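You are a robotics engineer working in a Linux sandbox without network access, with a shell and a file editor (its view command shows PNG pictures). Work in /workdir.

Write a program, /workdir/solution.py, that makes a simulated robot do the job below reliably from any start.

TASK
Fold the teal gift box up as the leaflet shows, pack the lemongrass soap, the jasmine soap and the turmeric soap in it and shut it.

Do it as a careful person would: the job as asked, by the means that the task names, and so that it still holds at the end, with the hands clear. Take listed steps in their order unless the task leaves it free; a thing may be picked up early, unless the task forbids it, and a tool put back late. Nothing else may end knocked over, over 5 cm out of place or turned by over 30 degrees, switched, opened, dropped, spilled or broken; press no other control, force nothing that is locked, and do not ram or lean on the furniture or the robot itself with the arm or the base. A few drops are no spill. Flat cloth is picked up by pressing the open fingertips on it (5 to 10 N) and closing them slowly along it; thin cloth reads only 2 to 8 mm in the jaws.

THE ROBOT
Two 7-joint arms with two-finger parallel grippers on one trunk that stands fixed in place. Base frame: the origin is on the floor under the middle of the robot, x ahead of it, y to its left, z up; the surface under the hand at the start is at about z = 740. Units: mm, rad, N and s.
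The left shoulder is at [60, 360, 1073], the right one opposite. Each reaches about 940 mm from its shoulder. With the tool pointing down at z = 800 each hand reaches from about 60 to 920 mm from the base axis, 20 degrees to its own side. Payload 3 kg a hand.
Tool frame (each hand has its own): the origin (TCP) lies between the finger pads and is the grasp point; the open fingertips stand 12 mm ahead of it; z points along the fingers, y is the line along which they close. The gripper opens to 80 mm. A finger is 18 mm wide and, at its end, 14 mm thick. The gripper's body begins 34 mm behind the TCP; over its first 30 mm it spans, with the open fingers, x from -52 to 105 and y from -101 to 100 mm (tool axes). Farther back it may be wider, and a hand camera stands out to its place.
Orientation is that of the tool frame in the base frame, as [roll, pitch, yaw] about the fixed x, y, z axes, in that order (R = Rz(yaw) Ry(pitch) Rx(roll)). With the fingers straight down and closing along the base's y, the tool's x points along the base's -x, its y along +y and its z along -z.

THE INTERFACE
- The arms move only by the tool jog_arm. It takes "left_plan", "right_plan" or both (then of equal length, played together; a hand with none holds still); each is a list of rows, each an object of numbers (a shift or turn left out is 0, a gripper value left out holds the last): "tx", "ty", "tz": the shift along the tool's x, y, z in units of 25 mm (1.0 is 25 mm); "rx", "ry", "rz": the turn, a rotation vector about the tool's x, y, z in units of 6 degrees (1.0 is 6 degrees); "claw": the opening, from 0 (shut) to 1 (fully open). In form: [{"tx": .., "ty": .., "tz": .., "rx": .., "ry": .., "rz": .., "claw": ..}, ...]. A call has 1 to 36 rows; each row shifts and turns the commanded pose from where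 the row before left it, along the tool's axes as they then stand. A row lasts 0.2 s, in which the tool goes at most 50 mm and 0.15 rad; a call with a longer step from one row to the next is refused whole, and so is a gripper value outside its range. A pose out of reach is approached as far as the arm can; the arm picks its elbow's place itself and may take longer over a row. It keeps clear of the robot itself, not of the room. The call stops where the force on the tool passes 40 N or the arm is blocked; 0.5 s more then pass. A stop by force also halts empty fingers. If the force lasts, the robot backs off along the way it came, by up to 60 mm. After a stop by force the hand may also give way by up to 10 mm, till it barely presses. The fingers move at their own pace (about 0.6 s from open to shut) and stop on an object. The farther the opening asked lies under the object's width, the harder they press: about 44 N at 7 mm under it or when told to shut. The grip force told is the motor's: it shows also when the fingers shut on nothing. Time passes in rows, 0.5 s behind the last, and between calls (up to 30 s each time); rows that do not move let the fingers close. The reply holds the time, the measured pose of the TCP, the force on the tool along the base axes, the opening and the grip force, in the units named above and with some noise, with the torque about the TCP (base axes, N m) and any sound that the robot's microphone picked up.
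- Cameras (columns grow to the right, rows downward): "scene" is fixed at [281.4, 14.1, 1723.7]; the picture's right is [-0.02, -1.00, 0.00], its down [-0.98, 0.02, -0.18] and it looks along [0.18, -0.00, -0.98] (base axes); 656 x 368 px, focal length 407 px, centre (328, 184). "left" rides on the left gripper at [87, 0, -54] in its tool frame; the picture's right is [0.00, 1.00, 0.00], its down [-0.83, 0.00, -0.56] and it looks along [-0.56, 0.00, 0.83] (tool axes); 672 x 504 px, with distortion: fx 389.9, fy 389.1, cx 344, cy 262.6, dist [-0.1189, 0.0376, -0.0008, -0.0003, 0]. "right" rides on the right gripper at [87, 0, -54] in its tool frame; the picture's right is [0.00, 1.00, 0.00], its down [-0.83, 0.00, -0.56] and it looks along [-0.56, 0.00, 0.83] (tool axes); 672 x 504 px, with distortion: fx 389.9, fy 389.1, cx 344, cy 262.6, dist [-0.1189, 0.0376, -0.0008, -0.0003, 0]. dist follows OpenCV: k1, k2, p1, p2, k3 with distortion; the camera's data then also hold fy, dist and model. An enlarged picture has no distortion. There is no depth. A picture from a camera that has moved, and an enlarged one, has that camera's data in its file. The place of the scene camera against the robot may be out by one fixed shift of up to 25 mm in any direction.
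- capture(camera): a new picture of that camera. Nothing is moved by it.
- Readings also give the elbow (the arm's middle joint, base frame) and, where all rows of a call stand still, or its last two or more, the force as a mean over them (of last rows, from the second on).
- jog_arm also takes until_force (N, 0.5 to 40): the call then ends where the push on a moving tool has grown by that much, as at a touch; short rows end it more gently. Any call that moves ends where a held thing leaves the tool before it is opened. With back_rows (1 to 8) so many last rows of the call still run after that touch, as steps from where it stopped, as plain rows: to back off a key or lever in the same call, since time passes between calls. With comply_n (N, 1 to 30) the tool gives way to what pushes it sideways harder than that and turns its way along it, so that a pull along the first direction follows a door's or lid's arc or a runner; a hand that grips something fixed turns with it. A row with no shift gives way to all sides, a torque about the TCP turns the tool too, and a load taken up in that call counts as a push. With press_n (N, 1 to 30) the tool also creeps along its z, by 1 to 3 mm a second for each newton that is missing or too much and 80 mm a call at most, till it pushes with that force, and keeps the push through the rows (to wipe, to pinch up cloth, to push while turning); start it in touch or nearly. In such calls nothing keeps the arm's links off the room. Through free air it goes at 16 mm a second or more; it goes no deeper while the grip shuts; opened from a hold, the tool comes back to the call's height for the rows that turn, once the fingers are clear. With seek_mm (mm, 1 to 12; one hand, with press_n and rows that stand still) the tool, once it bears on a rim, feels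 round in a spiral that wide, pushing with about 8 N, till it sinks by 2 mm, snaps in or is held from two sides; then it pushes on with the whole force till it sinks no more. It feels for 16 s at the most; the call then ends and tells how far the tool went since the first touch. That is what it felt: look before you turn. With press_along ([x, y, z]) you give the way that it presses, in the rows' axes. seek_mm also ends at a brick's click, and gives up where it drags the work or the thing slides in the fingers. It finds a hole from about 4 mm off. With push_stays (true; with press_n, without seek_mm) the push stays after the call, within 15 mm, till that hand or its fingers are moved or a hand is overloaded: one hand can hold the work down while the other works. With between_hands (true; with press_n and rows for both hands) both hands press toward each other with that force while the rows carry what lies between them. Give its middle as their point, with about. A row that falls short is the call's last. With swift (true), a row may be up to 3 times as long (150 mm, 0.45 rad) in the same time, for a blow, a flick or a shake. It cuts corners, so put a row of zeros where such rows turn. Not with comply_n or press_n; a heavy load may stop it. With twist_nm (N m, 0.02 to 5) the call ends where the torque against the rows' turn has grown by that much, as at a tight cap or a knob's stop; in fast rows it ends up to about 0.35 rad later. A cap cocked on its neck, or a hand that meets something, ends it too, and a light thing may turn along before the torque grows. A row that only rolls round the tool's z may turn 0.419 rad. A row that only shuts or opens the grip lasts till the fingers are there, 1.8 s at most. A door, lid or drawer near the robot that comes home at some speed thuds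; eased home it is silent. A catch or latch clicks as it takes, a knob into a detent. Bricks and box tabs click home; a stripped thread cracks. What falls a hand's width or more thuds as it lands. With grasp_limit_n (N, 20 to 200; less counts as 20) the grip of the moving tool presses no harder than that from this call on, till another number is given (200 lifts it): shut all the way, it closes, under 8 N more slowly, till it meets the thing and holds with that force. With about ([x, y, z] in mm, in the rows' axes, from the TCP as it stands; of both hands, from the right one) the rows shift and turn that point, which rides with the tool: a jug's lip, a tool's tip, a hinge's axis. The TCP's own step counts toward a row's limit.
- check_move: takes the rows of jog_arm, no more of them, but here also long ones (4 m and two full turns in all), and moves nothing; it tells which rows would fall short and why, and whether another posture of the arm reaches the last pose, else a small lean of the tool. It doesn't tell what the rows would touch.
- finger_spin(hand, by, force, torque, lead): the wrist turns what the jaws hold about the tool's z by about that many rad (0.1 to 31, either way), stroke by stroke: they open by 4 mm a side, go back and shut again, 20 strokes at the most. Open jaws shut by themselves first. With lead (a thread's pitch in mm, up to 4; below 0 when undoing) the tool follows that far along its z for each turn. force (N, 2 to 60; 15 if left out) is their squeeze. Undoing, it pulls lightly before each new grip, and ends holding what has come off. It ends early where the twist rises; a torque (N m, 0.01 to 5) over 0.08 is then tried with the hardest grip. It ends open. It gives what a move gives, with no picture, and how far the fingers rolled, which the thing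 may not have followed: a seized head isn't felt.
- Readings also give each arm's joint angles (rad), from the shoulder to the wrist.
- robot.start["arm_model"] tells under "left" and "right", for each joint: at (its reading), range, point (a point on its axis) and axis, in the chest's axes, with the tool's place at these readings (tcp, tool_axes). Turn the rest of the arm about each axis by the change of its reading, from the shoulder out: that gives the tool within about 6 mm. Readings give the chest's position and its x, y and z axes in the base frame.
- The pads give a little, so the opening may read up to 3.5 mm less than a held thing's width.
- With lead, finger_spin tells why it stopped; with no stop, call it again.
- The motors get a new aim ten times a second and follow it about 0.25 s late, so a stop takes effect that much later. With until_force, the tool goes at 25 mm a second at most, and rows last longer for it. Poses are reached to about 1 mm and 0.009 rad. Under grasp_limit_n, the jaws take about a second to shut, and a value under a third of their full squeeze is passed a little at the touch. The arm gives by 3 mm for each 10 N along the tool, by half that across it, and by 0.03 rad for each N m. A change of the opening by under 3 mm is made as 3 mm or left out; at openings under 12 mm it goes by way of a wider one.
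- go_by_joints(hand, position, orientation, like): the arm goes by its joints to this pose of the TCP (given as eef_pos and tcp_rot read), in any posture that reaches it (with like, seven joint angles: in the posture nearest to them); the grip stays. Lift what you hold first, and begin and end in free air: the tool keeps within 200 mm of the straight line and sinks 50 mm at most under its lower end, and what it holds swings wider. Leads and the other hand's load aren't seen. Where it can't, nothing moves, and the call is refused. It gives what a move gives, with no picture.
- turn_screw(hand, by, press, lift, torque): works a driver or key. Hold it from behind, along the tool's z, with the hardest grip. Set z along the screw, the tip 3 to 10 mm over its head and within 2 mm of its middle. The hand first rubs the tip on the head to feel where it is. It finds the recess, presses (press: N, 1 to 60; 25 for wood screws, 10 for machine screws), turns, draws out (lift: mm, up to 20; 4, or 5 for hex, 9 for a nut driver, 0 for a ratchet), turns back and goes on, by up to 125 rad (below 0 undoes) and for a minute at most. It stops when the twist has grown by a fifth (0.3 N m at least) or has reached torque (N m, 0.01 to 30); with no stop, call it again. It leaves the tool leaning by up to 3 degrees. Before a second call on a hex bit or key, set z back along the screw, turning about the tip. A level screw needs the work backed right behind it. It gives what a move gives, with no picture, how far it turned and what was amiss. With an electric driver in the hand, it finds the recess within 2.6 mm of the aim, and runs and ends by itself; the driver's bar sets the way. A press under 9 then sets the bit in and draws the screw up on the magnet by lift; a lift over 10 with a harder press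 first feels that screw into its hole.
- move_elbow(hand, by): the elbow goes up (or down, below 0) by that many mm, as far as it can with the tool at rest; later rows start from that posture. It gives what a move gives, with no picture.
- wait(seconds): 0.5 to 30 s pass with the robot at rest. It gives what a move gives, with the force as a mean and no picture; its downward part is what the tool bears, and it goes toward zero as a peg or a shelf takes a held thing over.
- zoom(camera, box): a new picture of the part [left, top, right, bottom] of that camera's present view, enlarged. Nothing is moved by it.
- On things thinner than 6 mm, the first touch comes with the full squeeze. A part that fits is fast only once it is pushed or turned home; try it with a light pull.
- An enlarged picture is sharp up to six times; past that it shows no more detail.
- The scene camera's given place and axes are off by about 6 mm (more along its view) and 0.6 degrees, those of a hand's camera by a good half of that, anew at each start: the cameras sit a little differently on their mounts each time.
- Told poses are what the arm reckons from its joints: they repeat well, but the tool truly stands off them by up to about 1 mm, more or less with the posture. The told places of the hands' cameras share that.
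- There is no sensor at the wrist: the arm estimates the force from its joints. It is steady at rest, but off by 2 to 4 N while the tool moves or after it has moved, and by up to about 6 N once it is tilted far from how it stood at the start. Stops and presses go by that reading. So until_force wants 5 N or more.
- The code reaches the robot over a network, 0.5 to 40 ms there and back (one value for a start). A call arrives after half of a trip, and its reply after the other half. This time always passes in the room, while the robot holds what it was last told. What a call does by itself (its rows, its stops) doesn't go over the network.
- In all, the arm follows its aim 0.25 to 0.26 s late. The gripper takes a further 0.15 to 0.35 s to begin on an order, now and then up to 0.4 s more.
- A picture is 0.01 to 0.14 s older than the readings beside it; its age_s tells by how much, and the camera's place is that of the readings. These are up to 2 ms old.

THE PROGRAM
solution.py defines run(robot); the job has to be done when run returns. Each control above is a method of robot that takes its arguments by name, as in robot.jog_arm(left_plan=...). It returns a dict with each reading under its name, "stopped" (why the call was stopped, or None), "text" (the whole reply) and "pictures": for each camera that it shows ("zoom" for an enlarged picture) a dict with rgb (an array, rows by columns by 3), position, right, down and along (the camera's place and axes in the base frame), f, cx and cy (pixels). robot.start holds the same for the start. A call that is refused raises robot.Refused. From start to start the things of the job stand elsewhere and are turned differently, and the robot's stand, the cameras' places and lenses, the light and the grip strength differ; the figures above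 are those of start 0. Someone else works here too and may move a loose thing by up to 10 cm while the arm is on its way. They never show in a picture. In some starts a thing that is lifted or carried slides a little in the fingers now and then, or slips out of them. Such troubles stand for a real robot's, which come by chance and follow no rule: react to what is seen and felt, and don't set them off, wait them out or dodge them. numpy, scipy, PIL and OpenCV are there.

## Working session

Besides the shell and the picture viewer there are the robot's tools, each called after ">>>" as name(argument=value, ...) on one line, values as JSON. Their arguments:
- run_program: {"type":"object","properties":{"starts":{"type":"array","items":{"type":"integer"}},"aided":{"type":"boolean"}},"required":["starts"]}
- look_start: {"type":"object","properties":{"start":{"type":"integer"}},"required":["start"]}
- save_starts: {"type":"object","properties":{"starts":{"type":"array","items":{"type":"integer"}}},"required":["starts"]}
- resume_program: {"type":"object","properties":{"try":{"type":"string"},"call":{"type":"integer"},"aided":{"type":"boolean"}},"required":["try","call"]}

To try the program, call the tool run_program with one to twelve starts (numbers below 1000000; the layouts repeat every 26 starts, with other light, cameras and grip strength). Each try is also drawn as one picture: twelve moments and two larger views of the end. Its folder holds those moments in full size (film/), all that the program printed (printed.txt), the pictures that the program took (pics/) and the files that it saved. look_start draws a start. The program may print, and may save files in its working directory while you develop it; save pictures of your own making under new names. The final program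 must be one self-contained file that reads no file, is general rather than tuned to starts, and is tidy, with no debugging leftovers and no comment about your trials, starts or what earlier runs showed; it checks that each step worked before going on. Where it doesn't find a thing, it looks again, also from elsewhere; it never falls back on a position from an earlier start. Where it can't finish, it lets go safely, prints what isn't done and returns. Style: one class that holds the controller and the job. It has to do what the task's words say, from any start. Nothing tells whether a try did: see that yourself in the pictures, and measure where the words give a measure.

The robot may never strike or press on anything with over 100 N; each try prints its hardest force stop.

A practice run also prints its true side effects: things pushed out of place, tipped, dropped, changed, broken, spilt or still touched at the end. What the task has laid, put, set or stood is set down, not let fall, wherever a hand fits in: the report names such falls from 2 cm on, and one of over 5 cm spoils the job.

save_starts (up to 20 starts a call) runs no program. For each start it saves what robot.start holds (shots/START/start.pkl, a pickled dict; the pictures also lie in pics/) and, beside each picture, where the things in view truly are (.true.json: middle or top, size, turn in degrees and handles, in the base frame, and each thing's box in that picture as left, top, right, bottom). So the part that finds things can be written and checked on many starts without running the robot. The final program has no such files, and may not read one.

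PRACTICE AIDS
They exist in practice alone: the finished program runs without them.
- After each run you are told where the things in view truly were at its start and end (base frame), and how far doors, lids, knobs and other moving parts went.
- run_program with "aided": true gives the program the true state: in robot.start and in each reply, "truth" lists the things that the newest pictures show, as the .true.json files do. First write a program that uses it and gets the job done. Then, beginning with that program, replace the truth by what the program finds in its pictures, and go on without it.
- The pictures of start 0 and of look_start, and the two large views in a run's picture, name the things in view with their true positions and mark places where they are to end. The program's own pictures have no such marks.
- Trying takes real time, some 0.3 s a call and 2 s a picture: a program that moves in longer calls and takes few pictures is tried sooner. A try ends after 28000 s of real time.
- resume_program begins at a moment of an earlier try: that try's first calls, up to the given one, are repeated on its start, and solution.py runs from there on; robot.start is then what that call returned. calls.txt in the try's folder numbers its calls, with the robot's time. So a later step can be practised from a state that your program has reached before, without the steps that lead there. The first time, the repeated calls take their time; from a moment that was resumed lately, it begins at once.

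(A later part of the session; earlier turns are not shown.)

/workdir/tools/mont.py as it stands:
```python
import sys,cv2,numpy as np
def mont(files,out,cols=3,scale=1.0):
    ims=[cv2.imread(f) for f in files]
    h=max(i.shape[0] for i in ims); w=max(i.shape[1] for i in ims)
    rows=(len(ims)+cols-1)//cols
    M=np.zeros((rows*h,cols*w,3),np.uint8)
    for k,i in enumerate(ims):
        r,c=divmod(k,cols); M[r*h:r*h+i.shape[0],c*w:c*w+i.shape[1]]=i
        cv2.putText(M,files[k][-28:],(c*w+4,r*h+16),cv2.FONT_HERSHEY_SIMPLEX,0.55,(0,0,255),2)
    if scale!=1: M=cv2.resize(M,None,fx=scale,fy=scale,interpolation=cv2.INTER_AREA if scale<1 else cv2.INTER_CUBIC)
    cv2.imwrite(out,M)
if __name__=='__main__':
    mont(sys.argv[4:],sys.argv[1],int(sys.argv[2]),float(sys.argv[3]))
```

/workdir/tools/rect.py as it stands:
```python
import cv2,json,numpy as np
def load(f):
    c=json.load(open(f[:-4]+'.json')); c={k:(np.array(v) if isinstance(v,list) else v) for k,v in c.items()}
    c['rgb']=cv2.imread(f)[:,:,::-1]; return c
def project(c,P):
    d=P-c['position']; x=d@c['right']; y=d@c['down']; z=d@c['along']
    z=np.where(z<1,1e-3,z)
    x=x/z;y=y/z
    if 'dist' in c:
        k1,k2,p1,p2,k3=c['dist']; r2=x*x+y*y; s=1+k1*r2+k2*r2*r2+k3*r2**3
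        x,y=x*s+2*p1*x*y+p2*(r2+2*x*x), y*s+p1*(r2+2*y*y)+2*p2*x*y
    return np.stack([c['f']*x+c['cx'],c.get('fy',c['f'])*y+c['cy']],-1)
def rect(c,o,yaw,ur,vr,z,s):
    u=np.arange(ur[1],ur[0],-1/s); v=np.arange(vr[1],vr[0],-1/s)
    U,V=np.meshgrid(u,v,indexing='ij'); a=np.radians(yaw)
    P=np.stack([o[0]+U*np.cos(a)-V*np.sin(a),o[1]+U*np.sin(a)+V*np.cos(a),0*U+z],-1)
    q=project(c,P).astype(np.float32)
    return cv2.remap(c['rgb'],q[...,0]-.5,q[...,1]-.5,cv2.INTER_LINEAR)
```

View /workdir/v/m.png

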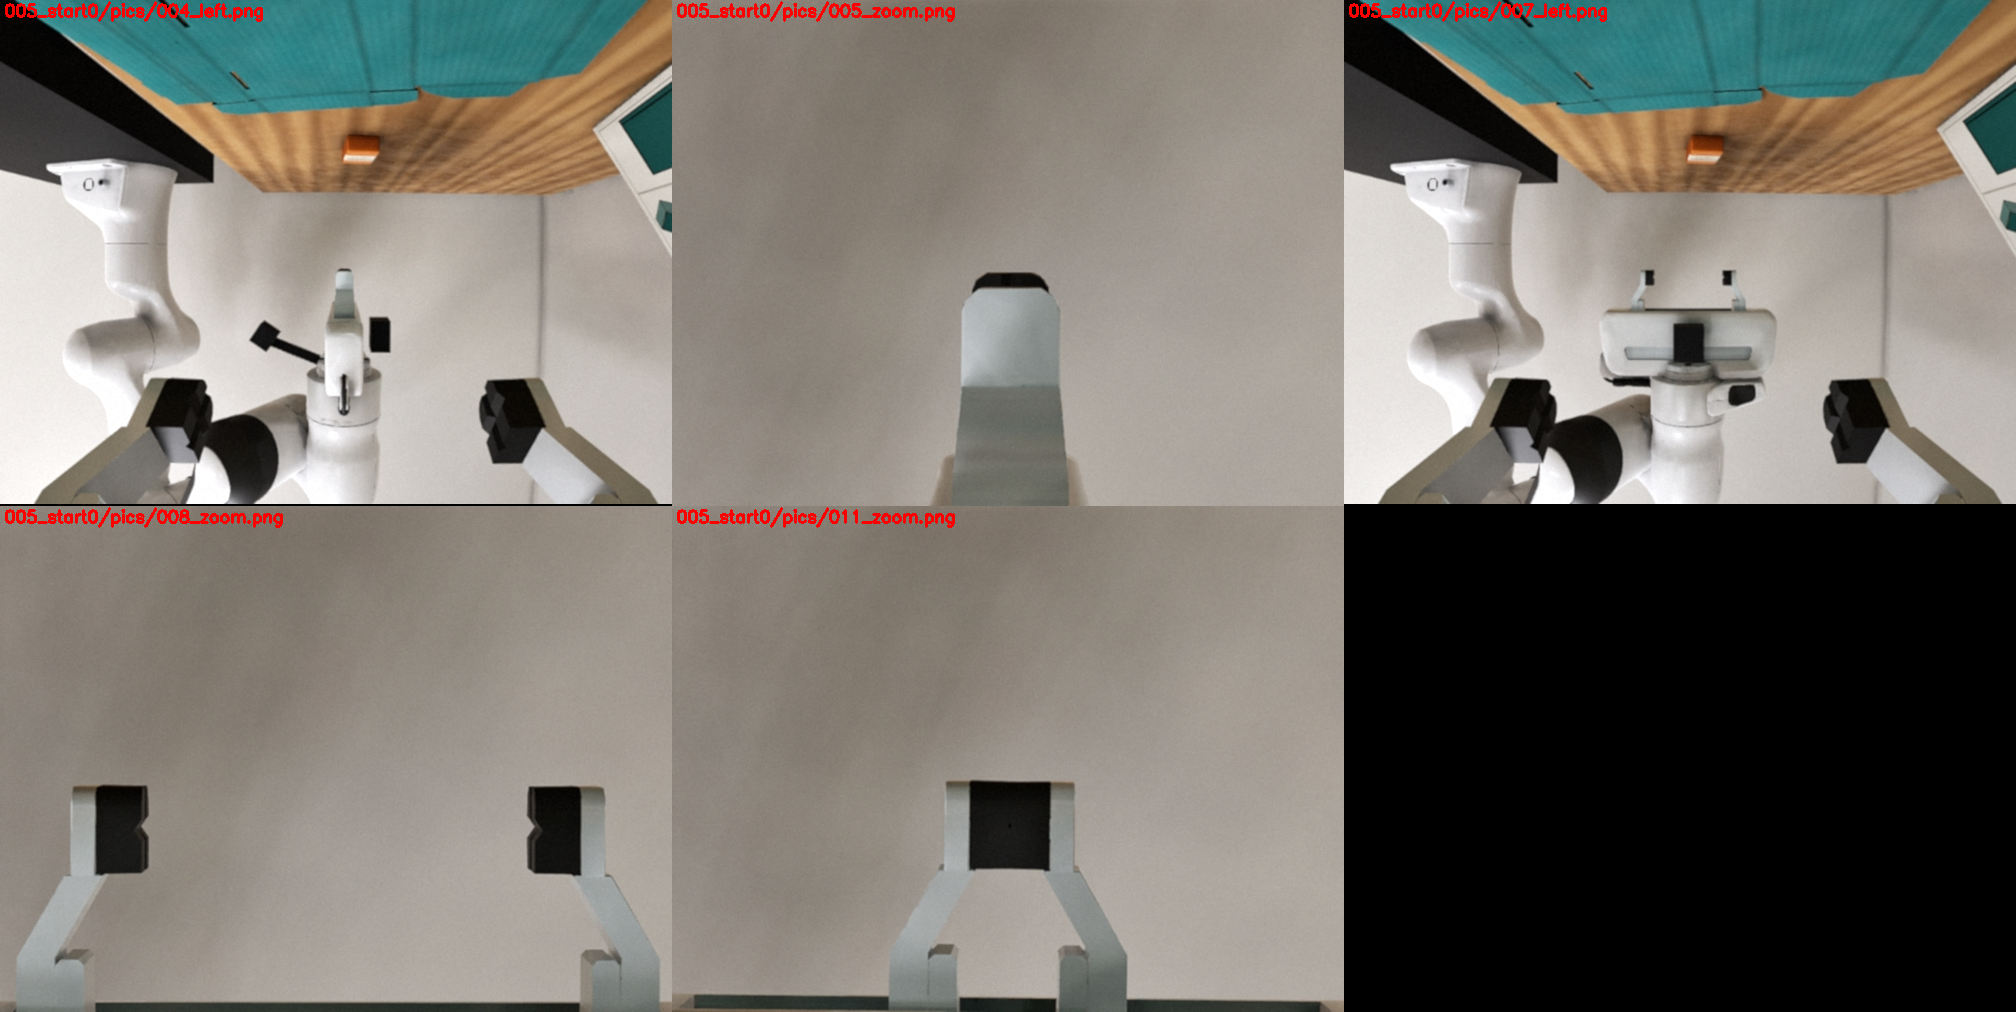

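View /workdir/runs/005_start0/film.png

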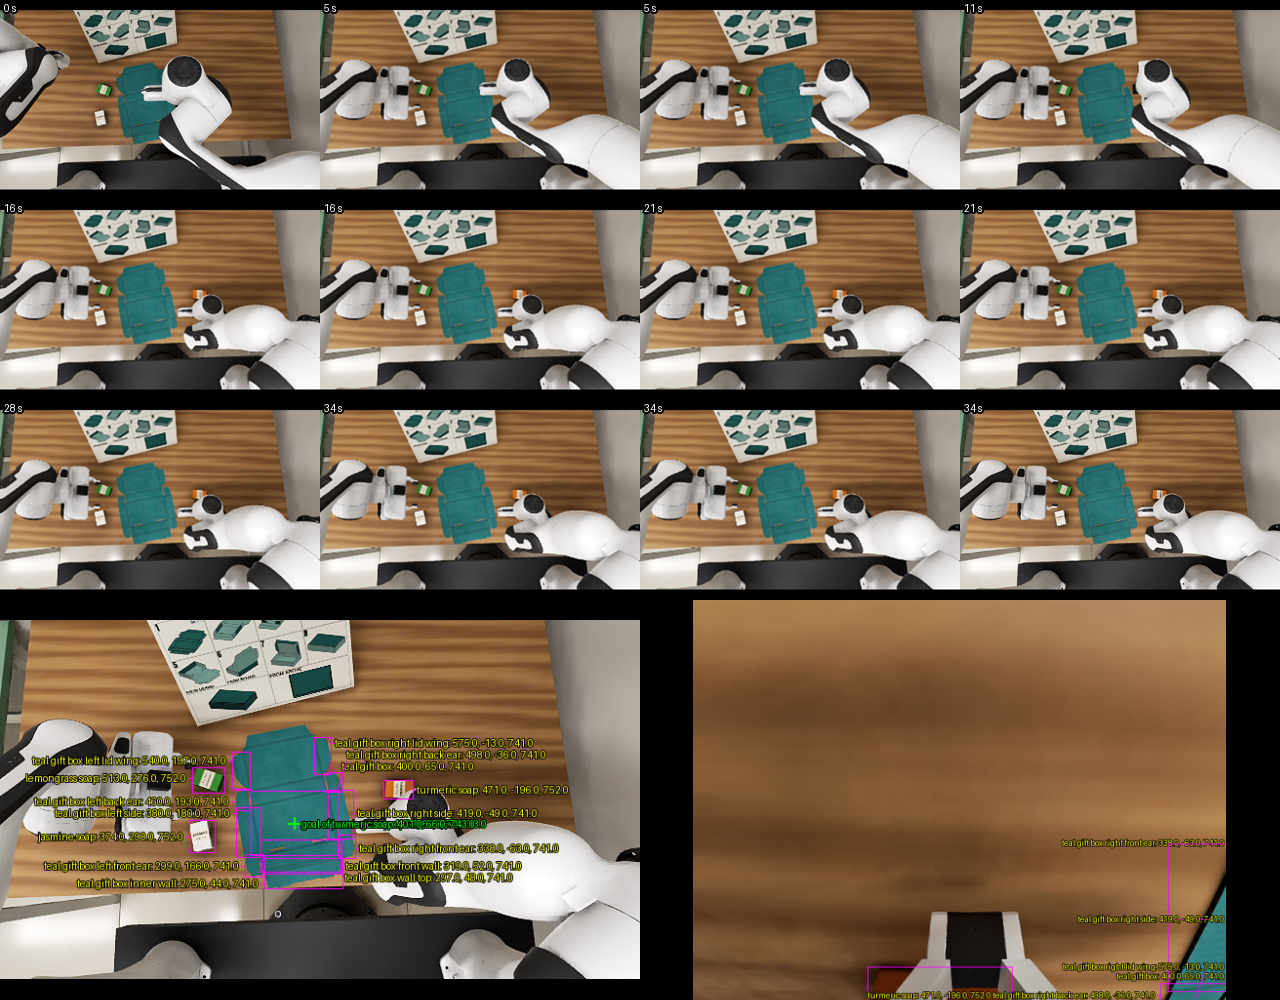

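```bash
cd /workdir; cat > tools/dev.py <<'E'
import numpy as np, os, sys, time, pickle
from scipy.spatial.transform import Rotation as Rot
D=np.diag([-1.,1,-1])
def RY(a): return Rot.from_euler('y',a,degrees=True).as_matrix()
def RZ(a): return Rot.from_euler('z',a,degrees=True).as_matrix()
def RX(a): return Rot.from_euler('x',a,degrees=True).as_matrix()
def sd(a): return np.sin(np.radians(a))
def cd(a): return np.cos(np.radians(a))
TIP=12.4
SHORT={'right side':'RS','left side':'LS','right front ear':'RFE','left front ear':'LFE','right back ear':'RBE','left back ear':'LBE','front wall':'FW','wall top':'WT','inner wall':'IW','back wall':'BW','lid':'LID','right lid wing':'RW','left lid wing':'LW','lid flap':'FL'}
class Dev:
    """poses are of the fingertip middle, in the box frame (u back, v left, z over table)"""
    def __init__(s,robot):
        s.robot=robot; s.r=robot.start; s.cmd={}; s.ang={}; s.box=None; s.soap={}
        s.sync('left'); s.sync('right'); s.note(s.r); s.fix()
    def note(s,r):
        s.seen=set()
        for t in r.get('truth',[]):
            n=t['name']
            if n=='teal gift box': s.box=t
            elif 'now' in t: s.ang[SHORT[n[14:]]]=t['now']; s.seen.add(SHORT[n[14:]])
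            elif 'soap' in n: s.soap[n.split()[0]]=t
    def fix(s,o=None,yaw=None):
        s.o=np.array([*(o if o is not None else s.box['centre'][:2]),740.]); s.yaw=s.box['yaw']+90 if yaw is None else yaw; s.B=RZ(s.yaw)
    def meas(s,h):
        R=Rot.from_euler('xyz',s.r[h+'_tcp_rot']).as_matrix(); return np.array(s.r[h+'_eef_pos'],float),R
    def sync(s,h): s.cmd[h]=s.meas(h)
    def tip(s,h,cmd=False):
        p,R=s.cmd[h] if cmd else s.meas(h); return s.B.T@(p+TIP*R[:,2]-s.o)
    def ori(s,h): return s.B.T@s.cmd[h][1]
    def W(s,p,R):
        R=s.B@R; return s.o+s.B@np.array(p,float)-TIP*R[:,2],R
    def plan(s,h,wps,step,ang=0.14):
        out=[]; p0,R0=s.cmd[h]
        for w in wps:
            if isinstance(w,dict):
                out.append((p0,R0,w.get('claw'))); continue
            p1,R1=s.W(w[0],w[1]); claw=w[2] if len(w)>2 else None
            rv=Rot.from_matrix(R0.T@R1).as_rotvec()
            n=int(max(1,np.ceil(np.linalg.norm(p1-p0)/step),np.ceil(np.linalg.norm(rv)/ang)))
            t0=p0+TIP*R0[:,2]; t1=p1+TIP*R1[:,2]
            for i in range(1,n+1):
                R=R0@Rot.from_rotvec(rv*i/n).as_matrix(); out.append((t0+(t1-t0)*i/n-TIP*R[:,2],R,claw))
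            p0,R0=p1,R1
        return out
    def go(s,left=None,right=None,step=35,**kw):
        P={h:s.plan(h,w,step) for h,w in (('left',left),('right',right)) if w}
        n=max(len(p) for p in P.values())
        for h in P: P[h]+=[(P[h][-1][0],P[h][-1][1],None)]*(n-len(P[h]))
        for a in range(0,n,36):
            args={}; before=dict(s.cmd)
            for h in P:
                rows=[]; p0,R0=s.cmd[h]
                for p,R,c in P[h][a:a+36]:
                    t=R0.T@(p-p0)/25; w=np.degrees(Rot.from_matrix(R0.T@R).as_rotvec())/6
                    d={k:float(x) for k,x in zip(('tx','ty','tz','rx','ry','rz'),[*t,*w]) if abs(x)>1e-7}
                    if c is not None: d['claw']=float(c)/80
                    rows.append(d); p0,R0=p,R
                args[h+'_plan']=rows; s.cmd[h]=(p0,R0)
            s.r=s.robot.jog_arm(**args,**kw); s.note(s.r)
            if s.r['stopped'] or 'press_n' in kw or 'comply_n' in kw:
                if s.r['stopped']: print('   STOP',s.r['stopped'][:110])
                for h in P: s.cmd[h]=(s.meas(h)[0],s.cmd[h][1] if np.allclose(before[h][1],s.cmd[h][1],atol=1e-4) else s.meas(h)[1])
                if s.r['stopped']: return False
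        ex=[l for l in s.r['text'].split('\n') if not l.startswith(('left','right','clock','chest'))]
        if ex: print('   TEXT',ex)
        return True
    def mv(s,h,wps,**kw): return s.go(**{h:wps},**kw)
    def show(s,tag='',parts=None,hands=('left','right')):
        f=lambda x:'['+' '.join('%.1f'%a for a in x)+']'
        o=f"{s.robot._n if hasattr(s.robot,'_n') else ''} {s.r['clock']:.0f}s {tag}: "
        for h in hands:
            o+=f"{h[0].upper()}{f(s.tip(h))} F{f(s.B.T@np.array(s.r[h+'_wrist_force']))} w{s.r[h+'_grip_width']:.0f} "
        b=s.box; o+=f"box{f(s.B.T@(np.array(b['centre'])-s.o))} y{b['yaw']+90-s.yaw:.0f} t{b['tilt']} "
        o+=' '.join(f"{k}={v:.0f}{'' if k in s.seen else '?'}" for k,v in s.ang.items() if (k in parts if parts else abs(v)>0.6))
        print(o)
    def snap(s,cam='scene',at=(0,0,20),half=190):
        c=s.robot.start['pictures']['scene'] if 'scene' in s.robot.start.get('pictures',{}) else None
        if c is None: c=s.robot.capture(camera='scene')['pictures']['scene']; s.robot.start.setdefault('pictures',{})['scene']=c
        d=s.o+s.B@np.array(at,float)-c['position']; z=d@c['along']; x=c['f']*(d@c['right'])/z+c['cx']; y=c['f']*(d@c['down'])/z+c['cy']; k=half*c['f']/z
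        return s.robot.zoom(camera='scene',box=[int(max(0,x-k)),int(max(0,y-k*.6)),int(min(656,x+k)),int(min(368,y+k*.6))])
E
cat > solution.py <<'E'
import sys; sys.path.insert(0,'/workdir/tools')
from dev import *
def run(robot):
    d=Dev(robot); d.fix((400,65.2),9.7)
    RL=RX(-25)@RZ(-90)@D     # camera on +v side, leaning to +v
    RR=D
    d.go(left=[((0,60,80),RL,0)],right=[((0,-160,80),RR,0)]); d.show('pre')
    d.go(left=[((0,50,12),RL)],right=[((0,-160,6),RR)]); d.show('pre')
    d.go(left=[{},{},{}],press_n=15,push_stays=True); d.show('hold')
    d.go(right=[((0,-160,-5),RR)],step=3,until_force=5); d.show('table')
    z=d.tip('right')[2]+0.7
    d.go(right=[((0,-160,z),RR),{}]); d.show('up')
    d.go(right=[((0,-140,z),RR)],step=2,until_force=5); d.show('edge')
    v=d.tip('right')[1]
    for a in (2,5,10,15,20,30,40,50,60):
        d.go(right=[((0,v+0.5+39*(1-cd(a)),z+39*sd(a)),RR),{}],step=3); d.show('arc%d'%a)
    robot.capture(camera='left'); robot.capture(camera='right')
    p=d.tip('right',True)
    d.go(right=[((0,p[1]-15,p[2]),RR),{},{}],step=3); d.show('back')
    for vv in (-118,-112,-106,-100,-94,-88,-82):
        d.go(right=[((0,vv,26),RR),{},{}],step=4); d.show('push')
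        d.go(right=[((0,-145,26),RR),{},{}],step=8); d.show('back')
    d.r=robot.wait(seconds=20); d.note(d.r); d.show('wait')
    robot.capture(camera='left'); robot.capture(camera='right')
E
```

```text
(no output)
```

>>> run_program(starts=[0], aided=true)

```text
start 0: the program ran to its end; ended at 80 s after 35 calls; force stops 0; side effects: gift box is still touched; picture: runs/006_start0/film.png
truly, at the start (base frame, mm): teal gift box middle [400.0, 65.0, 741.0], turned -80.0 degrees; lemongrass soap middle [513.0, 276.0, 752.0], turned 161.0 degrees; teal gift box inside top [401.0, 66.0, 743.0], turned -80.0 degrees; jasmine soap middle [374.0, 290.0, 752.0], turned -78.0 degrees; turmeric soap middle [471.0, -196.0, 752.0], turned 174.0 degrees; teal gift box right side middle [419.0, -49.0, 741.0], turned to 0.0 degrees (shut 90.0, open 0.0); teal gift box right front ear middle [338.0, -63.0, 741.0], turned to 0.0 degrees (shut 90.0, open 0.0); teal gift box right back ear middle [498.0, -36.0, 741.0], turned to 0.0 degrees (shut 90.0, open 0.0); teal gift box front wall middle [319.0, 52.0, 741.0], turned to -0.0 degrees (shut 90.0, open 0.0); teal gift box back wall middle [480.0, 79.0, 741.0], turned to -0.0 degrees (shut 90.0, open 0.0); teal gift box wall top middle [297.0, 48.0, 741.0], turned to -0.0 degrees (shut 90.0, open 0.0); teal gift box left lid wing middle [540.0, 197.0, 741.0], turned to 0.0 degrees (shut 90.0, open 0.0); teal gift box inner wall middle [275.0, 44.0, 741.0], turned to 0.0 degrees (shut 90.0, open 0.0); teal gift box right lid wing middle [575.0, -13.0, 741.0], turned to 0.0 degrees (shut 90.0, open 0.0); teal gift box left back ear middle [460.0, 193.0, 741.0], turned to 0.0 degrees (shut 90.0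, open 0.0); teal gift box lid middle [555.0, 91.0, 741.0], turned to -0.0 degrees (shut 90.0, open 0.0)
truly, at the end (base frame, mm): teal gift box middle [400.0, 64.0, 741.0], turned -81.0 degrees; lemongrass soap middle [513.0, 276.0, 752.0], turned 161.0 degrees; teal gift box inside top [402.0, 64.0, 743.0], turned -81.0 degrees; turmeric soap middle [471.0, -196.0, 752.0], turned 174.0 degrees; teal gift box right side middle [419.0, -51.0, 742.0], turned to 0.0 degrees (shut 90.0, open 0.0); teal gift box left side middle [381.0, 178.0, 742.0], turned to 0.3 degrees (shut 90.0, open 0.0); teal gift box right back ear middle [498.0, -38.0, 742.0], turned to 0.0 degrees (shut 90.0, open 0.0); teal gift box right front ear middle [337.0, -64.0, 742.0], turned to 0.0 degrees (shut 90.0, open 0.0); teal gift box front wall middle [320.0, 51.0, 742.0], turned to 0.0 degrees (shut 90.0, open 0.0); teal gift box back wall middle [480.0, 77.0, 742.0], turned to 0.0 degrees (shut 90.0, open 0.0); teal gift box left back ear middle [461.0, 191.0, 742.0], turned to 0.0 degrees (shut 90.0, open 0.0); teal gift box left front ear middle [300.0, 165.0, 742.0], turned to 0.0 degrees (shut 90.0, open 0.0); teal gift box wall top middle [297.0, 47.0, 742.0], turned to -0.0 degrees (shut 90.0, open 0.0); teal gift box inner wall middle [275.0, 43.0, 742.0], turned to -0.0 degrees (shut 90.0, open 0.0); teal gift box right lid wing middle [575.0, -15.0, 742.0], turned to -0.0 degrees (shut 90.0, open 0.0); teal gift box lid middle [555.0, 89.0, 742.0], turned to -0.0 degrees (shut 90.0, open 0.0)
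truly, parts that move: teal gift box right side turns from 90 (shut) to 0 (open) degrees: 0 at the start, 0 to 9.6 on the way, 0 at the end; teal gift box right front ear turns from 90 (shut) to 0 (open) degrees: 0 at the start, 0 to 0 on the way, 0 at the end; teal gift box right back ear turns from 90 (shut) to 0 (open) degrees: 0 at the start, 0 to 0 on the way, 0 at the end; teal gift box front wall turns from 90 (shut) to 0 (open) degrees: -0 at the start, -0 to -0 on the way, 0 at the end; teal gift box back wall turns from 90 (shut) to 0 (open) degrees: -0 at the start, -0 to 0.1 on the way, 0 at the end; teal gift box wall top turns from 90 (shut) to 0 (open) degrees: -0 at the start, -0 to -0 on the way, -0 at the end; teal gift box left lid wing turns from 90 (shut) to 0 (open) degrees: 0 at the start, 0 to 0 on the way, 0 at the end; teal gift box inner wall turns from 90 (shut) to 0 (open) degrees: 0 at the start, 0 to 0 on the way, -0 at the end
-0.1 47.5 6.3] F[0.6 4.5 14.7] w0 R[-0.3 -147.4 9.0] F[0.5 -5.0 -2.6] w0 box[-0.0 -0.2 2.0] y0 t0 RS=10
12 15s arc20: L[-0.2 47.4 6.3] F[0.6 4.1 14.8] w0 R[0.1 -145.9 13.7] F[0.4 -0.6 -0.6] w0 box[-0.0 -0.2 1.0] y0 t0 
13 16s arc30: L[-0.5 47.3 6.1] F[0.6 3.7 14.4] w0 R[0.4 -142.6 20.0] F[0.8 -1.3 0.2] w0 box[-0.0 -0.2 1.0] y0 t0 
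14 17s arc40: L[-0.4 47.3 6.2] F[0.7 3.9 14.6] w0 R[0.5 -139.0 25.8] F[1.8 -0.9 -0.3] w0 box[-0.0 -0.2 1.0] y0 t0 
15 19s arc50: L[-0.4 47.3 6.2] F[0.5 4.0 14.9] w0 R[-0.1 -133.8 31.0] F[1.4 -0.5 0.6] w0 box[-0.0 -0.2 1.0] y0 t0 
16 20s arc60: L[-0.5 47.2 6.2] F[0.7 3.6 14.8] w0 R[0.5 -128.3 34.4] F[0.7 -1.1 0.3] w0 box[-0.0 -0.2 1.0] y0 t0 
19 22s back: L[-0.5 47.2 6.2] F[0.8 3.5 14.8] w0 R[0.0 -142.8 35.1] F[1.1 -0.3 0.7] w0 box[-0.0 -0.2 1.0] y-1 t0 
20 24s push: L[-0.4 47.1 6.2] F[1.0 3.4 14.8] w0 R[0.4 -118.3 26.7] F[1.5 -2.5 0.9] w0 box[-0.0 -0.2 1.0] y-1 t0 
21 26s back: L[-0.4 47.1 6.2] F[1.0 3.2 14.5] w0 R[0.6 -144.9 25.9] F[0.9 -0.1 2.0] w0 box[-0.0 -0.2 1.0] y-1 t0 
22 29s push: L[-0.4 47.0 6.2] F[0.8 3.1 14.7] w0 R[0.5 -112.1 26.4] F[1.0 -0.5 1.0] w0 box[-0.2 -1.2 1.0] y-1 t0 
23 31s back: L[-0.4 47.0 6.2] F[0.8 2.9 14.6] w0 R[0.1 -144.2 26.1] F[0.3 -0.9 1.2] w0 box[-0.2 -1.2 1.0] y-1 t0 
24 34s push: L[-0.4 46.9 6.2] F[0.8 3.1 14.7] w0 R[0.5 -105.9 26.1] F[1.3 -0.5 -0.4] w0 box[-0.2 -1.2 1.0] y-1 t0 
25 36s back: L[-0.4 46.9 6.2] F[1.0 2.9 14.5] w0 R[0.7 -144.4 26.5] F[1.4 -0.1 0.1] w0 box[-0.2 -1.2 1.0] y-1 t0 
26 39s push: L[-0.3 46.8 6.2] F[0.9 2.8 14.7] w0 R[0.3 -100.1 26.4] F[1.6 -2.0 1.3] w0 box[-0.2 -1.2 1.0] y-1 t0 
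27 41s back: L[-0.3 46.8 6.2] F[0.9 2.7 14.5] w0 R[0.7 -145.1 26.6] F[1.2 -0.6 -0.2] w0 box[-0.2 -1.2 1.0] y-1 t0 
28 45s push: L[-0.3 46.6 6.5] F[0.8 2.6 14.6] w0 R[0.4 -94.2 26.3] F[0.2 -1.2 0.9] w0 box[-0.2 -1.2 1.0] y-1 t0 
29 47s back: L[-0.3 46.6 6.5] F[1.1 2.5 14.7] w0 R[0.2 -145.1 26.6] F[0.2 -1.2 0.5] w0 box[-0.2 -1.2 1.0] y-1 t0 
30 51s push: L[-0.3 46.6 6.5] F[1.0 2.4 14.5] w0 R[0.2 -88.3 26.5] F[1.1 -2.0 0.4] w0 box[-0.2 -1.2 1.0] y-1 t0 
31 53s back: L[-0.3 46.5 6.5] F[1.3 2.0 14.3] w0 R[0.4 -145.0 26.1] F[0.1 -0.5 1.1] w0 box[-0.2 -1.2 1.0] y-1 t0 
32 57s push: L[-0.2 46.4 6.5] F[1.3 2.2 14.7] w0 R[0.2 -82.8 26.3] F[0.4 -0.4 0.0] w0 box[-0.2 -1.2 1.0] y-1 t0 
33 60s back: L[-0.2 46.3 6.5] F[1.3 2.1 14.6] w0 R[0.6 -146.2 26.0] F[0.9 -0.6 0.4] w0 box[-0.2 -1.2 1.0] y-1 t0 
34 80s wait: L[-0.2 46.1 6.5] F[1.3 1.8 14.4] w0 R[0.5 -146.1 26.0] F[0.8 -0.5 0.4] w0 box[-0.2 -1.2 1.0] y-1 t0
```

```bash
cd /workdir; head -14 runs/006_start0/printed.txt; python3 tools/mont.py v/m.png 2 1 $(ls runs/006_start0/pics/*.png | tail -2)
```

```text
2 3s pre: L[-0.7 59.8 79.8] F[0.5 0.5 1.2] w0 R[-0.3 -160.0 79.5] F[1.4 -1.3 1.0] w0 box[-0.0 -0.2 1.0] y0 t0 
3 4s pre: L[0.0 49.7 12.4] F[1.4 0.2 2.1] w0 R[-0.1 -160.3 6.0] F[1.0 -1.7 0.1] w0 box[-0.0 -0.2 1.0] y0 t0 
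4 5s hold: L[-0.2 47.8 6.5] F[1.4 2.6 8.6] w0 R[-0.3 -159.9 6.3] F[1.1 -1.7 0.1] w0 box[-0.0 -0.2 1.0] y0 t0 
   STOP stopped in row 4 (right hand): the force on the tool changed by as much as was asked; the commanded pose now l
5 6s table: L[-0.1 47.6 6.3] F[1.0 4.8 14.9] w0 R[-0.5 -159.8 0.2] F[1.2 -1.4 -0.1] w0 box[-0.0 -0.2 1.0] y0 t0 
6 7s up: L[-0.1 47.6 6.3] F[0.9 4.7 15.0] w0 R[0.2 -160.0 0.0] F[0.8 -1.7 -0.4] w0 box[-0.0 -0.2 1.0] y0 t0 
   STOP stopped in row 9 (right hand): the force on the tool changed by as much as was asked; the commanded pose now l
7 10s edge: L[-0.1 47.5 6.3] F[0.9 4.3 14.7] w0 R[-0.0 -148.5 1.1] F[0.2 -2.7 0.3] w0 box[-0.0 -0.2 1.0] y0 t0 
8 11s arc2: L[-0.1 47.5 6.3] F[0.9 4.4 14.6] w0 R[-0.2 -148.6 1.8] F[0.2 -4.5 -0.1] w0 box[-0.0 -0.2 1.0] y0 t0 RS=1
9 12s arc5: L[-0.1 47.5 6.3] F[0.9 4.6 14.9] w0 R[-0.1 -148.5 3.7] F[0.1 -4.4 -0.8] w0 box[-0.0 -0.2 1.0] y0 t0 RS=4
10 13s arc10: L[-0.1 47.5 6.3] F[1.0 4.4 15.0] w0 R[-0.1 -148.1 6.5] F[0.4 -3.5 -2.0] w0 box[-0.0 -0.2 1.0] y0 t0 RS=8
11 14s arc15: L[-0.1 47.5 6.3] F[0.6 4.5 14.7] w0 R[-0.3 -147.4 9.0] F[0.5 -5.0 -2.6] w0 box[-0.0 -0.2 2.0] y0 t0 RS=10
12 15s arc20: L[-0.2 47.4 6.3] F[0.6 4.1 14.8] w0 R[0.1 -145.9 13.7] F[0.4 -0.6 -0.6] w0 box[-0.0 -0.2 1.0] y0 t0 
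13 16s arc30: L[-0.5 47.3 6.1] F[0.6 3.7 14.4] w0 R[0.4 -142.6 20.0] F[0.8 -1.3 0.2] w0 box[-0.0 -0.2 1.0] y0 t0 
```

View /workdir/v/m.png

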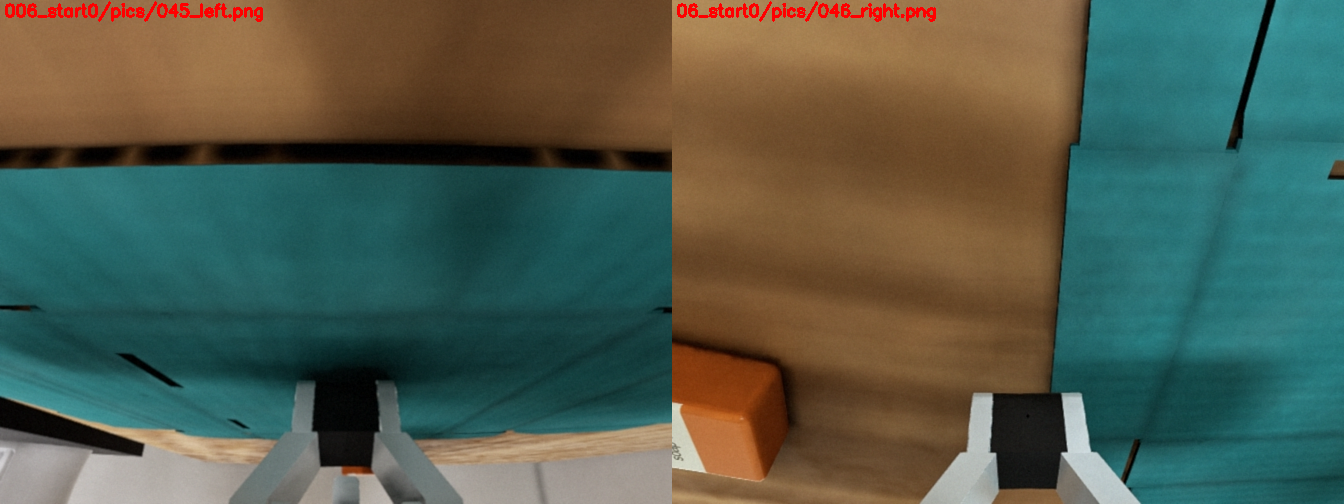

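```bash
cd /workdir; cat > solution.py <<'E'
import sys; sys.path.insert(0,'/workdir/tools')
from dev import *
def run(robot):
    d=Dev(robot); d.fix((400,65.2),9.7)
    RL=RX(-45)@RZ(-90)@D     # camera on +v side, leaning to +v
    RR=D
    d.go(left=[((0,10,80),RL,0)],right=[((0,-160,80),RR,0)])
    d.go(left=[((0,-5,14),RL)],right=[((0,-156,0.5),RR)])
    d.go(left=[{},{},{}],press_n=25,press_along=list(RL.T@[0,0,-1.]),push_stays=True); d.show('hold')
    z=0.3
    d.go(right=[((0,-140,z),RR)],step=2,until_force=5); d.show('edge')
    v=d.tip('right')[1]
    def at(a,tilt,over=1.5):
        R=RX(tilt)@D
        c=np.array([0,v+13.5+over+39*(1-cd(a)),z+39*sd(a)])
        return (c-R@[0,13.5,0],R)
    for a in (0,5,10,15,20,30,40,50,60):
        d.go(right=[at(a,a*0.5),{}],step=3); d.show('arc%d'%a)
    robot.capture(camera='left')
    p=d.tip('right',True); RR=d.ori('right')
    d.go(right=[((0,p[1]-15,p[2]),RR),{},{}],step=3); d.show('back')
    RR=RX(45)@D
    d.go(right=[((0,-150,16),RR)])
    for vv in (-115,-108,-100,-92,-86):
        d.go(right=[((0,vv,16),RR),{},{}],step=4); d.show('push')
        d.go(right=[((0,-140,16),RR),{},{}],step=8); d.show('back',hands=())
    d.r=robot.wait(seconds=20); d.note(d.r); d.show('wait')
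    robot.capture(camera='left')
E
```

```text
(no output)
```

>>> run_program(starts=[0], aided=true)

```text
start 0: the program ran to its end; ended at 55 s after 28 calls; force stops 12, the hardest at 108 N; side effects: none; picture: runs/007_start0/film.png
truly, at the start (base frame, mm): teal gift box middle [400.0, 65.0, 741.0], turned -80.0 degrees; lemongrass soap middle [513.0, 276.0, 752.0], turned 161.0 degrees; teal gift box inside top [401.0, 66.0, 743.0], turned -80.0 degrees; jasmine soap middle [374.0, 290.0, 752.0], turned -78.0 degrees; turmeric soap middle [471.0, -196.0, 752.0], turned 174.0 degrees; teal gift box right side middle [419.0, -49.0, 741.0], turned to 0.0 degrees (shut 90.0, open 0.0); teal gift box right front ear middle [338.0, -63.0, 741.0], turned to 0.0 degrees (shut 90.0, open 0.0); teal gift box right back ear middle [498.0, -36.0, 741.0], turned to 0.0 degrees (shut 90.0, open 0.0); teal gift box front wall middle [319.0, 52.0, 741.0], turned to -0.0 degrees (shut 90.0, open 0.0); teal gift box back wall middle [480.0, 79.0, 741.0], turned to -0.0 degrees (shut 90.0, open 0.0); teal gift box wall top middle [297.0, 48.0, 741.0], turned to -0.0 degrees (shut 90.0, open 0.0); teal gift box left lid wing middle [540.0, 197.0, 741.0], turned to 0.0 degrees (shut 90.0, open 0.0); teal gift box inner wall middle [275.0, 44.0, 741.0], turned to 0.0 degrees (shut 90.0, open 0.0); teal gift box right lid wing middle [575.0, -13.0, 741.0], turned to 0.0 degrees (shut 90.0, open 0.0); teal gift box left back ear middle [460.0, 193.0, 741.0], turned to 0.0 degrees (shut 90.0, open 0.0); teal gift box lid middle [555.0, 91.0, 741.0], turned to -0.0 degrees (shut 90.0, open 0.0)
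truly, at the end (base frame, mm): teal gift box middle [403.0, 72.0, 742.0], turned -80.0 degrees; lemongrass soap middle [513.0, 276.0, 752.0], turned 161.0 degrees; teal gift box inside top [404.0, 72.0, 743.0], turned -80.0 degrees; jasmine soap middle [374.0, 290.0, 752.0], turned -78.0 degrees; turmeric soap middle [465.0, -231.0, 752.0], turned 167.0 degrees; teal gift box right side middle [423.0, -43.0, 742.0], turned to -0.0 degrees (shut 90.0, open 0.0); teal gift box front wall middle [323.0, 57.0, 742.0], turned to 0.0 degrees (shut 90.0, open 0.0); teal gift box right front ear middle [342.0, -57.0, 742.0], turned to 0.0 degrees (shut 90.0, open 0.0); teal gift box back wall middle [483.0, 86.0, 742.0], turned to -0.0 degrees (shut 90.0, open 0.0); teal gift box right back ear middle [503.0, -28.0, 742.0], turned to 0.0 degrees (shut 90.0, open 0.0); teal gift box wall top middle [300.0, 53.0, 742.0], turned to 0.0 degrees (shut 90.0, open 0.0); teal gift box left side middle [382.0, 186.0, 742.0], turned to 0.0 degrees (shut 90.0, open 0.0); teal gift box inner wall middle [278.0, 49.0, 742.0], turned to -0.0 degrees (shut 90.0, open 0.0); teal gift box left front ear middle [301.0, 171.0, 742.0], turned to 0.1 degrees (shut 90.0, open 0.0); teal gift box left back ear middle [461.0, 200.0, 742.0], turned to 0.0 degrees (shut 90.0, open 0.0); teal gift box lid middle [557.0, 100.0, 742.0], turned to 0.0 degrees (shut 90.0, open 0.0)
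truly, parts that move: teal gift box right side turns from 90 (shut) to 0 (open) degrees: 0 at the start, 0 to 0 on the way, -0 at the end; teal gift box right front ear turns from 90 (shut) to 0 (open) degrees: 0 at the start, 0 to 0 on the way, 0 at the end; teal gift box right back ear turns from 90 (shut) to 0 (open) degrees: 0 at the start, 0 to 0 on the way, 0 at the end; teal gift box front wall turns from 90 (shut) to 0 (open) degrees: -0 at the start, -0 to -0 on the way, 0 at the end; teal gift box back wall turns from 90 (shut) to 0 (open) degrees: -0 at the start, -0 to -0 on the way, -0 at the end; teal gift box wall top turns from 90 (shut) to 0 (open) degrees: -0 at the start, -0 to -0 on the way, 0 at the end; teal gift box left lid wing turns from 90 (shut) to 0 (open) degrees: 0 at the start, 0 to 0 on the way, 0 at the end; teal gift box inner wall turns from 90 (shut) to 0 (open) degrees: 0 at the start, 0 to 0 on the way, -0 at the end
0 t0 
   TEXT ['stops so far: 1, the hardest at 40 N']
14 19s arc60: L[-0.3 -3.4 18.4] F[-1.1 -2.1 23.3] w0 R[0.2 -118.6 27.5] F[0.7 -1.6 0.1] w0 box[1.5 2.6 2.0] y0 t0 
   TEXT ['stops so far: 1, the hardest at 40 N']
16 21s back: L[-0.3 -3.3 18.4] F[-0.9 -2.1 23.3] w0 R[0.7 -134.0 27.9] F[1.3 -1.4 3.5] w0 box[1.5 2.6 2.0] y0 t0 
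   STOP stopped in row 2 (right hand): the force on the tool passed its limit at 66 N (the readings are from after the
   STOP stopped in row 7 (right hand): the force on the tool passed its limit at 108 N (the readings are from after th
18 24s push: L[-0.2 -2.1 18.8] F[1.2 0.7 1.6] w0 R[-0.2 -121.9 22.4] F[1.7 -1.4 3.9] w0 box[3.9 5.2 2.0] y0 t0 
   STOP stopped in row 4 (right hand): the force on the tool passed its limit at 40 N (the readings are from after the
19 25s back: box[3.9 5.2 2.0] y0 t0 
   STOP stopped in row 3 (right hand): the force on the tool passed its limit at 47 N (the readings are from after the
20 26s push: L[0.2 -2.0 19.0] F[1.8 0.2 2.0] w0 R[-0.8 -125.3 24.9] F[0.4 -1.5 0.9] w0 box[3.9 5.2 2.0] y0 t0 
   STOP stopped in row 4 (right hand): the force on the tool passed its limit at 43 N (the readings are from after the
21 27s back: box[3.9 5.2 2.0] y0 t0 
   STOP stopped in row 3 (right hand): the force on the tool passed its limit at 40 N (the readings are from after the
22 28s push: L[-0.2 -2.0 19.0] F[0.3 1.2 1.9] w0 R[-0.5 -127.2 27.6] F[0.2 -1.0 1.1] w0 box[3.9 5.2 2.0] y0 t0 
   STOP stopped in row 4 (right hand): the force on the tool passed its limit at 48 N (the readings are from after the
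23 30s back: box[4.1 6.2 2.0] y0 t0 
   STOP stopped in row 3 (right hand): the force on the tool passed its limit at 61 N (the readings are from after the
24 31s push: L[-0.1 -2.0 19.3] F[0.7 -0.4 2.1] w0 R[0.4 -126.4 26.6] F[0.6 -1.3 1.6] w0 box[4.1 6.2 2.0] y0 t0 
   STOP stopped in row 4 (right hand): the force on the tool passed its limit at 43 N (the readings are from after the
25 32s back: box[4.1 6.2 2.0] y0 t0 
   STOP stopped in row 3 (right hand): the force on the tool passed its limit at 40 N (the readings are from after the
26 33s push: L[-0.2 -1.9 19.2] F[1.0 -0.3 1.4] w0 R[-0.5 -126.4 26.8] F[0.8 -0.2 1.5] w0 box[4.1 6.2 2.0] y0 t0 
   STOP stopped in row 4 (right hand): the force on the tool passed its limit at 40 N (the readings are from after the
27 34s back: box[4.1 6.2 2.0] y0 t0 
28 55s wait: L[-0.1 -2.2 19.1] F[1.0 -0.2 2.4] w0 R[-1.0 -129.2 27.7] F[1.5 -1.0 0.2] w0 box[4.1 6.2 2.0] y0 t0
```

```bash
cd /workdir; head -14 $(ls -d runs/* | tail -1)/printed.txt
```

```text
   STOP stopped in row 3 (left hand): the force on the tool passed its limit at 40 N (the readings are from after the 
   TEXT ['stops so far: 1, the hardest at 40 N']
4 5s hold: L[-0.8 -3.5 21.1] F[-1.1 -2.2 17.6] w0 R[-0.1 -157.9 35.3] F[0.4 -1.5 0.6] w0 box[1.5 2.6 2.0] y0 t0 
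   STOP stopped in row 19 (right hand): the force on the tool changed by as much as was asked; the commanded pose now 
5 10s edge: L[-0.2 -3.5 18.8] F[-0.7 -2.8 23.6] w0 R[-0.3 -142.0 2.9] F[-1.2 -1.4 1.8] w0 box[1.5 2.6 2.0] y0 t0 
   TEXT ['stops so far: 1, the hardest at 40 N']
6 11s arc0: L[-0.2 -3.5 18.8] F[-0.5 -2.4 23.6] w0 R[-0.2 -141.9 2.6] F[-2.9 -6.6 7.0] w0 box[1.5 2.6 2.0] y0 t0 
   TEXT ['stops so far: 1, the hardest at 40 N']
7 12s arc5: L[-0.2 -3.5 18.8] F[-0.9 -2.6 23.7] w0 R[0.0 -139.5 3.2] F[-0.3 -1.1 1.7] w0 box[1.5 2.6 2.0] y0 t0 
   TEXT ['stops so far: 1, the hardest at 40 N']
8 13s arc10: L[-0.3 -3.4 18.8] F[-0.7 -3.0 23.7] w0 R[-0.5 -139.2 6.4] F[0.7 -1.1 0.8] w0 box[1.5 2.6 2.0] y0 t0 
   TEXT ['stops so far: 1, the hardest at 40 N']
9 14s arc15: L[-0.3 -3.4 18.8] F[-1.3 -2.0 23.5] w0 R[0.2 -138.8 8.8] F[1.1 -1.0 0.4] w0 box[1.5 2.6 2.0] y0 t0 
   TEXT ['stops so far: 1, the hardest at 40 N']
```

```bash
cd /workdir; pip list 2>/dev/null | head -30 | tr '\n' ';'; python3 - <<'E'
import sys; sys.path.insert(0,'tools')
from rect import *
outs=[]
for f in ('004_left','007_left'):
    c=load(f'runs/005_start0/pics/{f}.png'); S=3
    a=np.arange(-130,130,1/S); b=np.arange(260,-10,-1/S)
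    A,Bz=np.meshgrid(a,b)
    P=np.stack([450-A,0*A-100,930-12.4+Bz],-1)
    q=project(c,P).astype(np.float32)
    o=np.ascontiguousarray(cv2.remap(c['rgb'],q[...,0]-.5,q[...,1]-.5,cv2.INTER_CUBIC)[:,:,::-1])
    for x in range(-120,121,20):
        cv2.putText(o,str(x),(int((x+130)*S)-10,12),0,0.4,(0,0,255),1)
        for z in range(0,261,20): cv2.circle(o,(int((x+130)*S),int((260-z)*S)),1,(0,0,255),-1)
    for z in range(0,261,20): cv2.putText(o,str(z),(0,int((260-z)*S)+4),0,0.4,(0,0,255),1)
    outs.append(o)
cv2.imwrite('v/m.png',np.hstack(outs)); print(c['position'])
E
```

```text
[450.  342.1 907.3]
```

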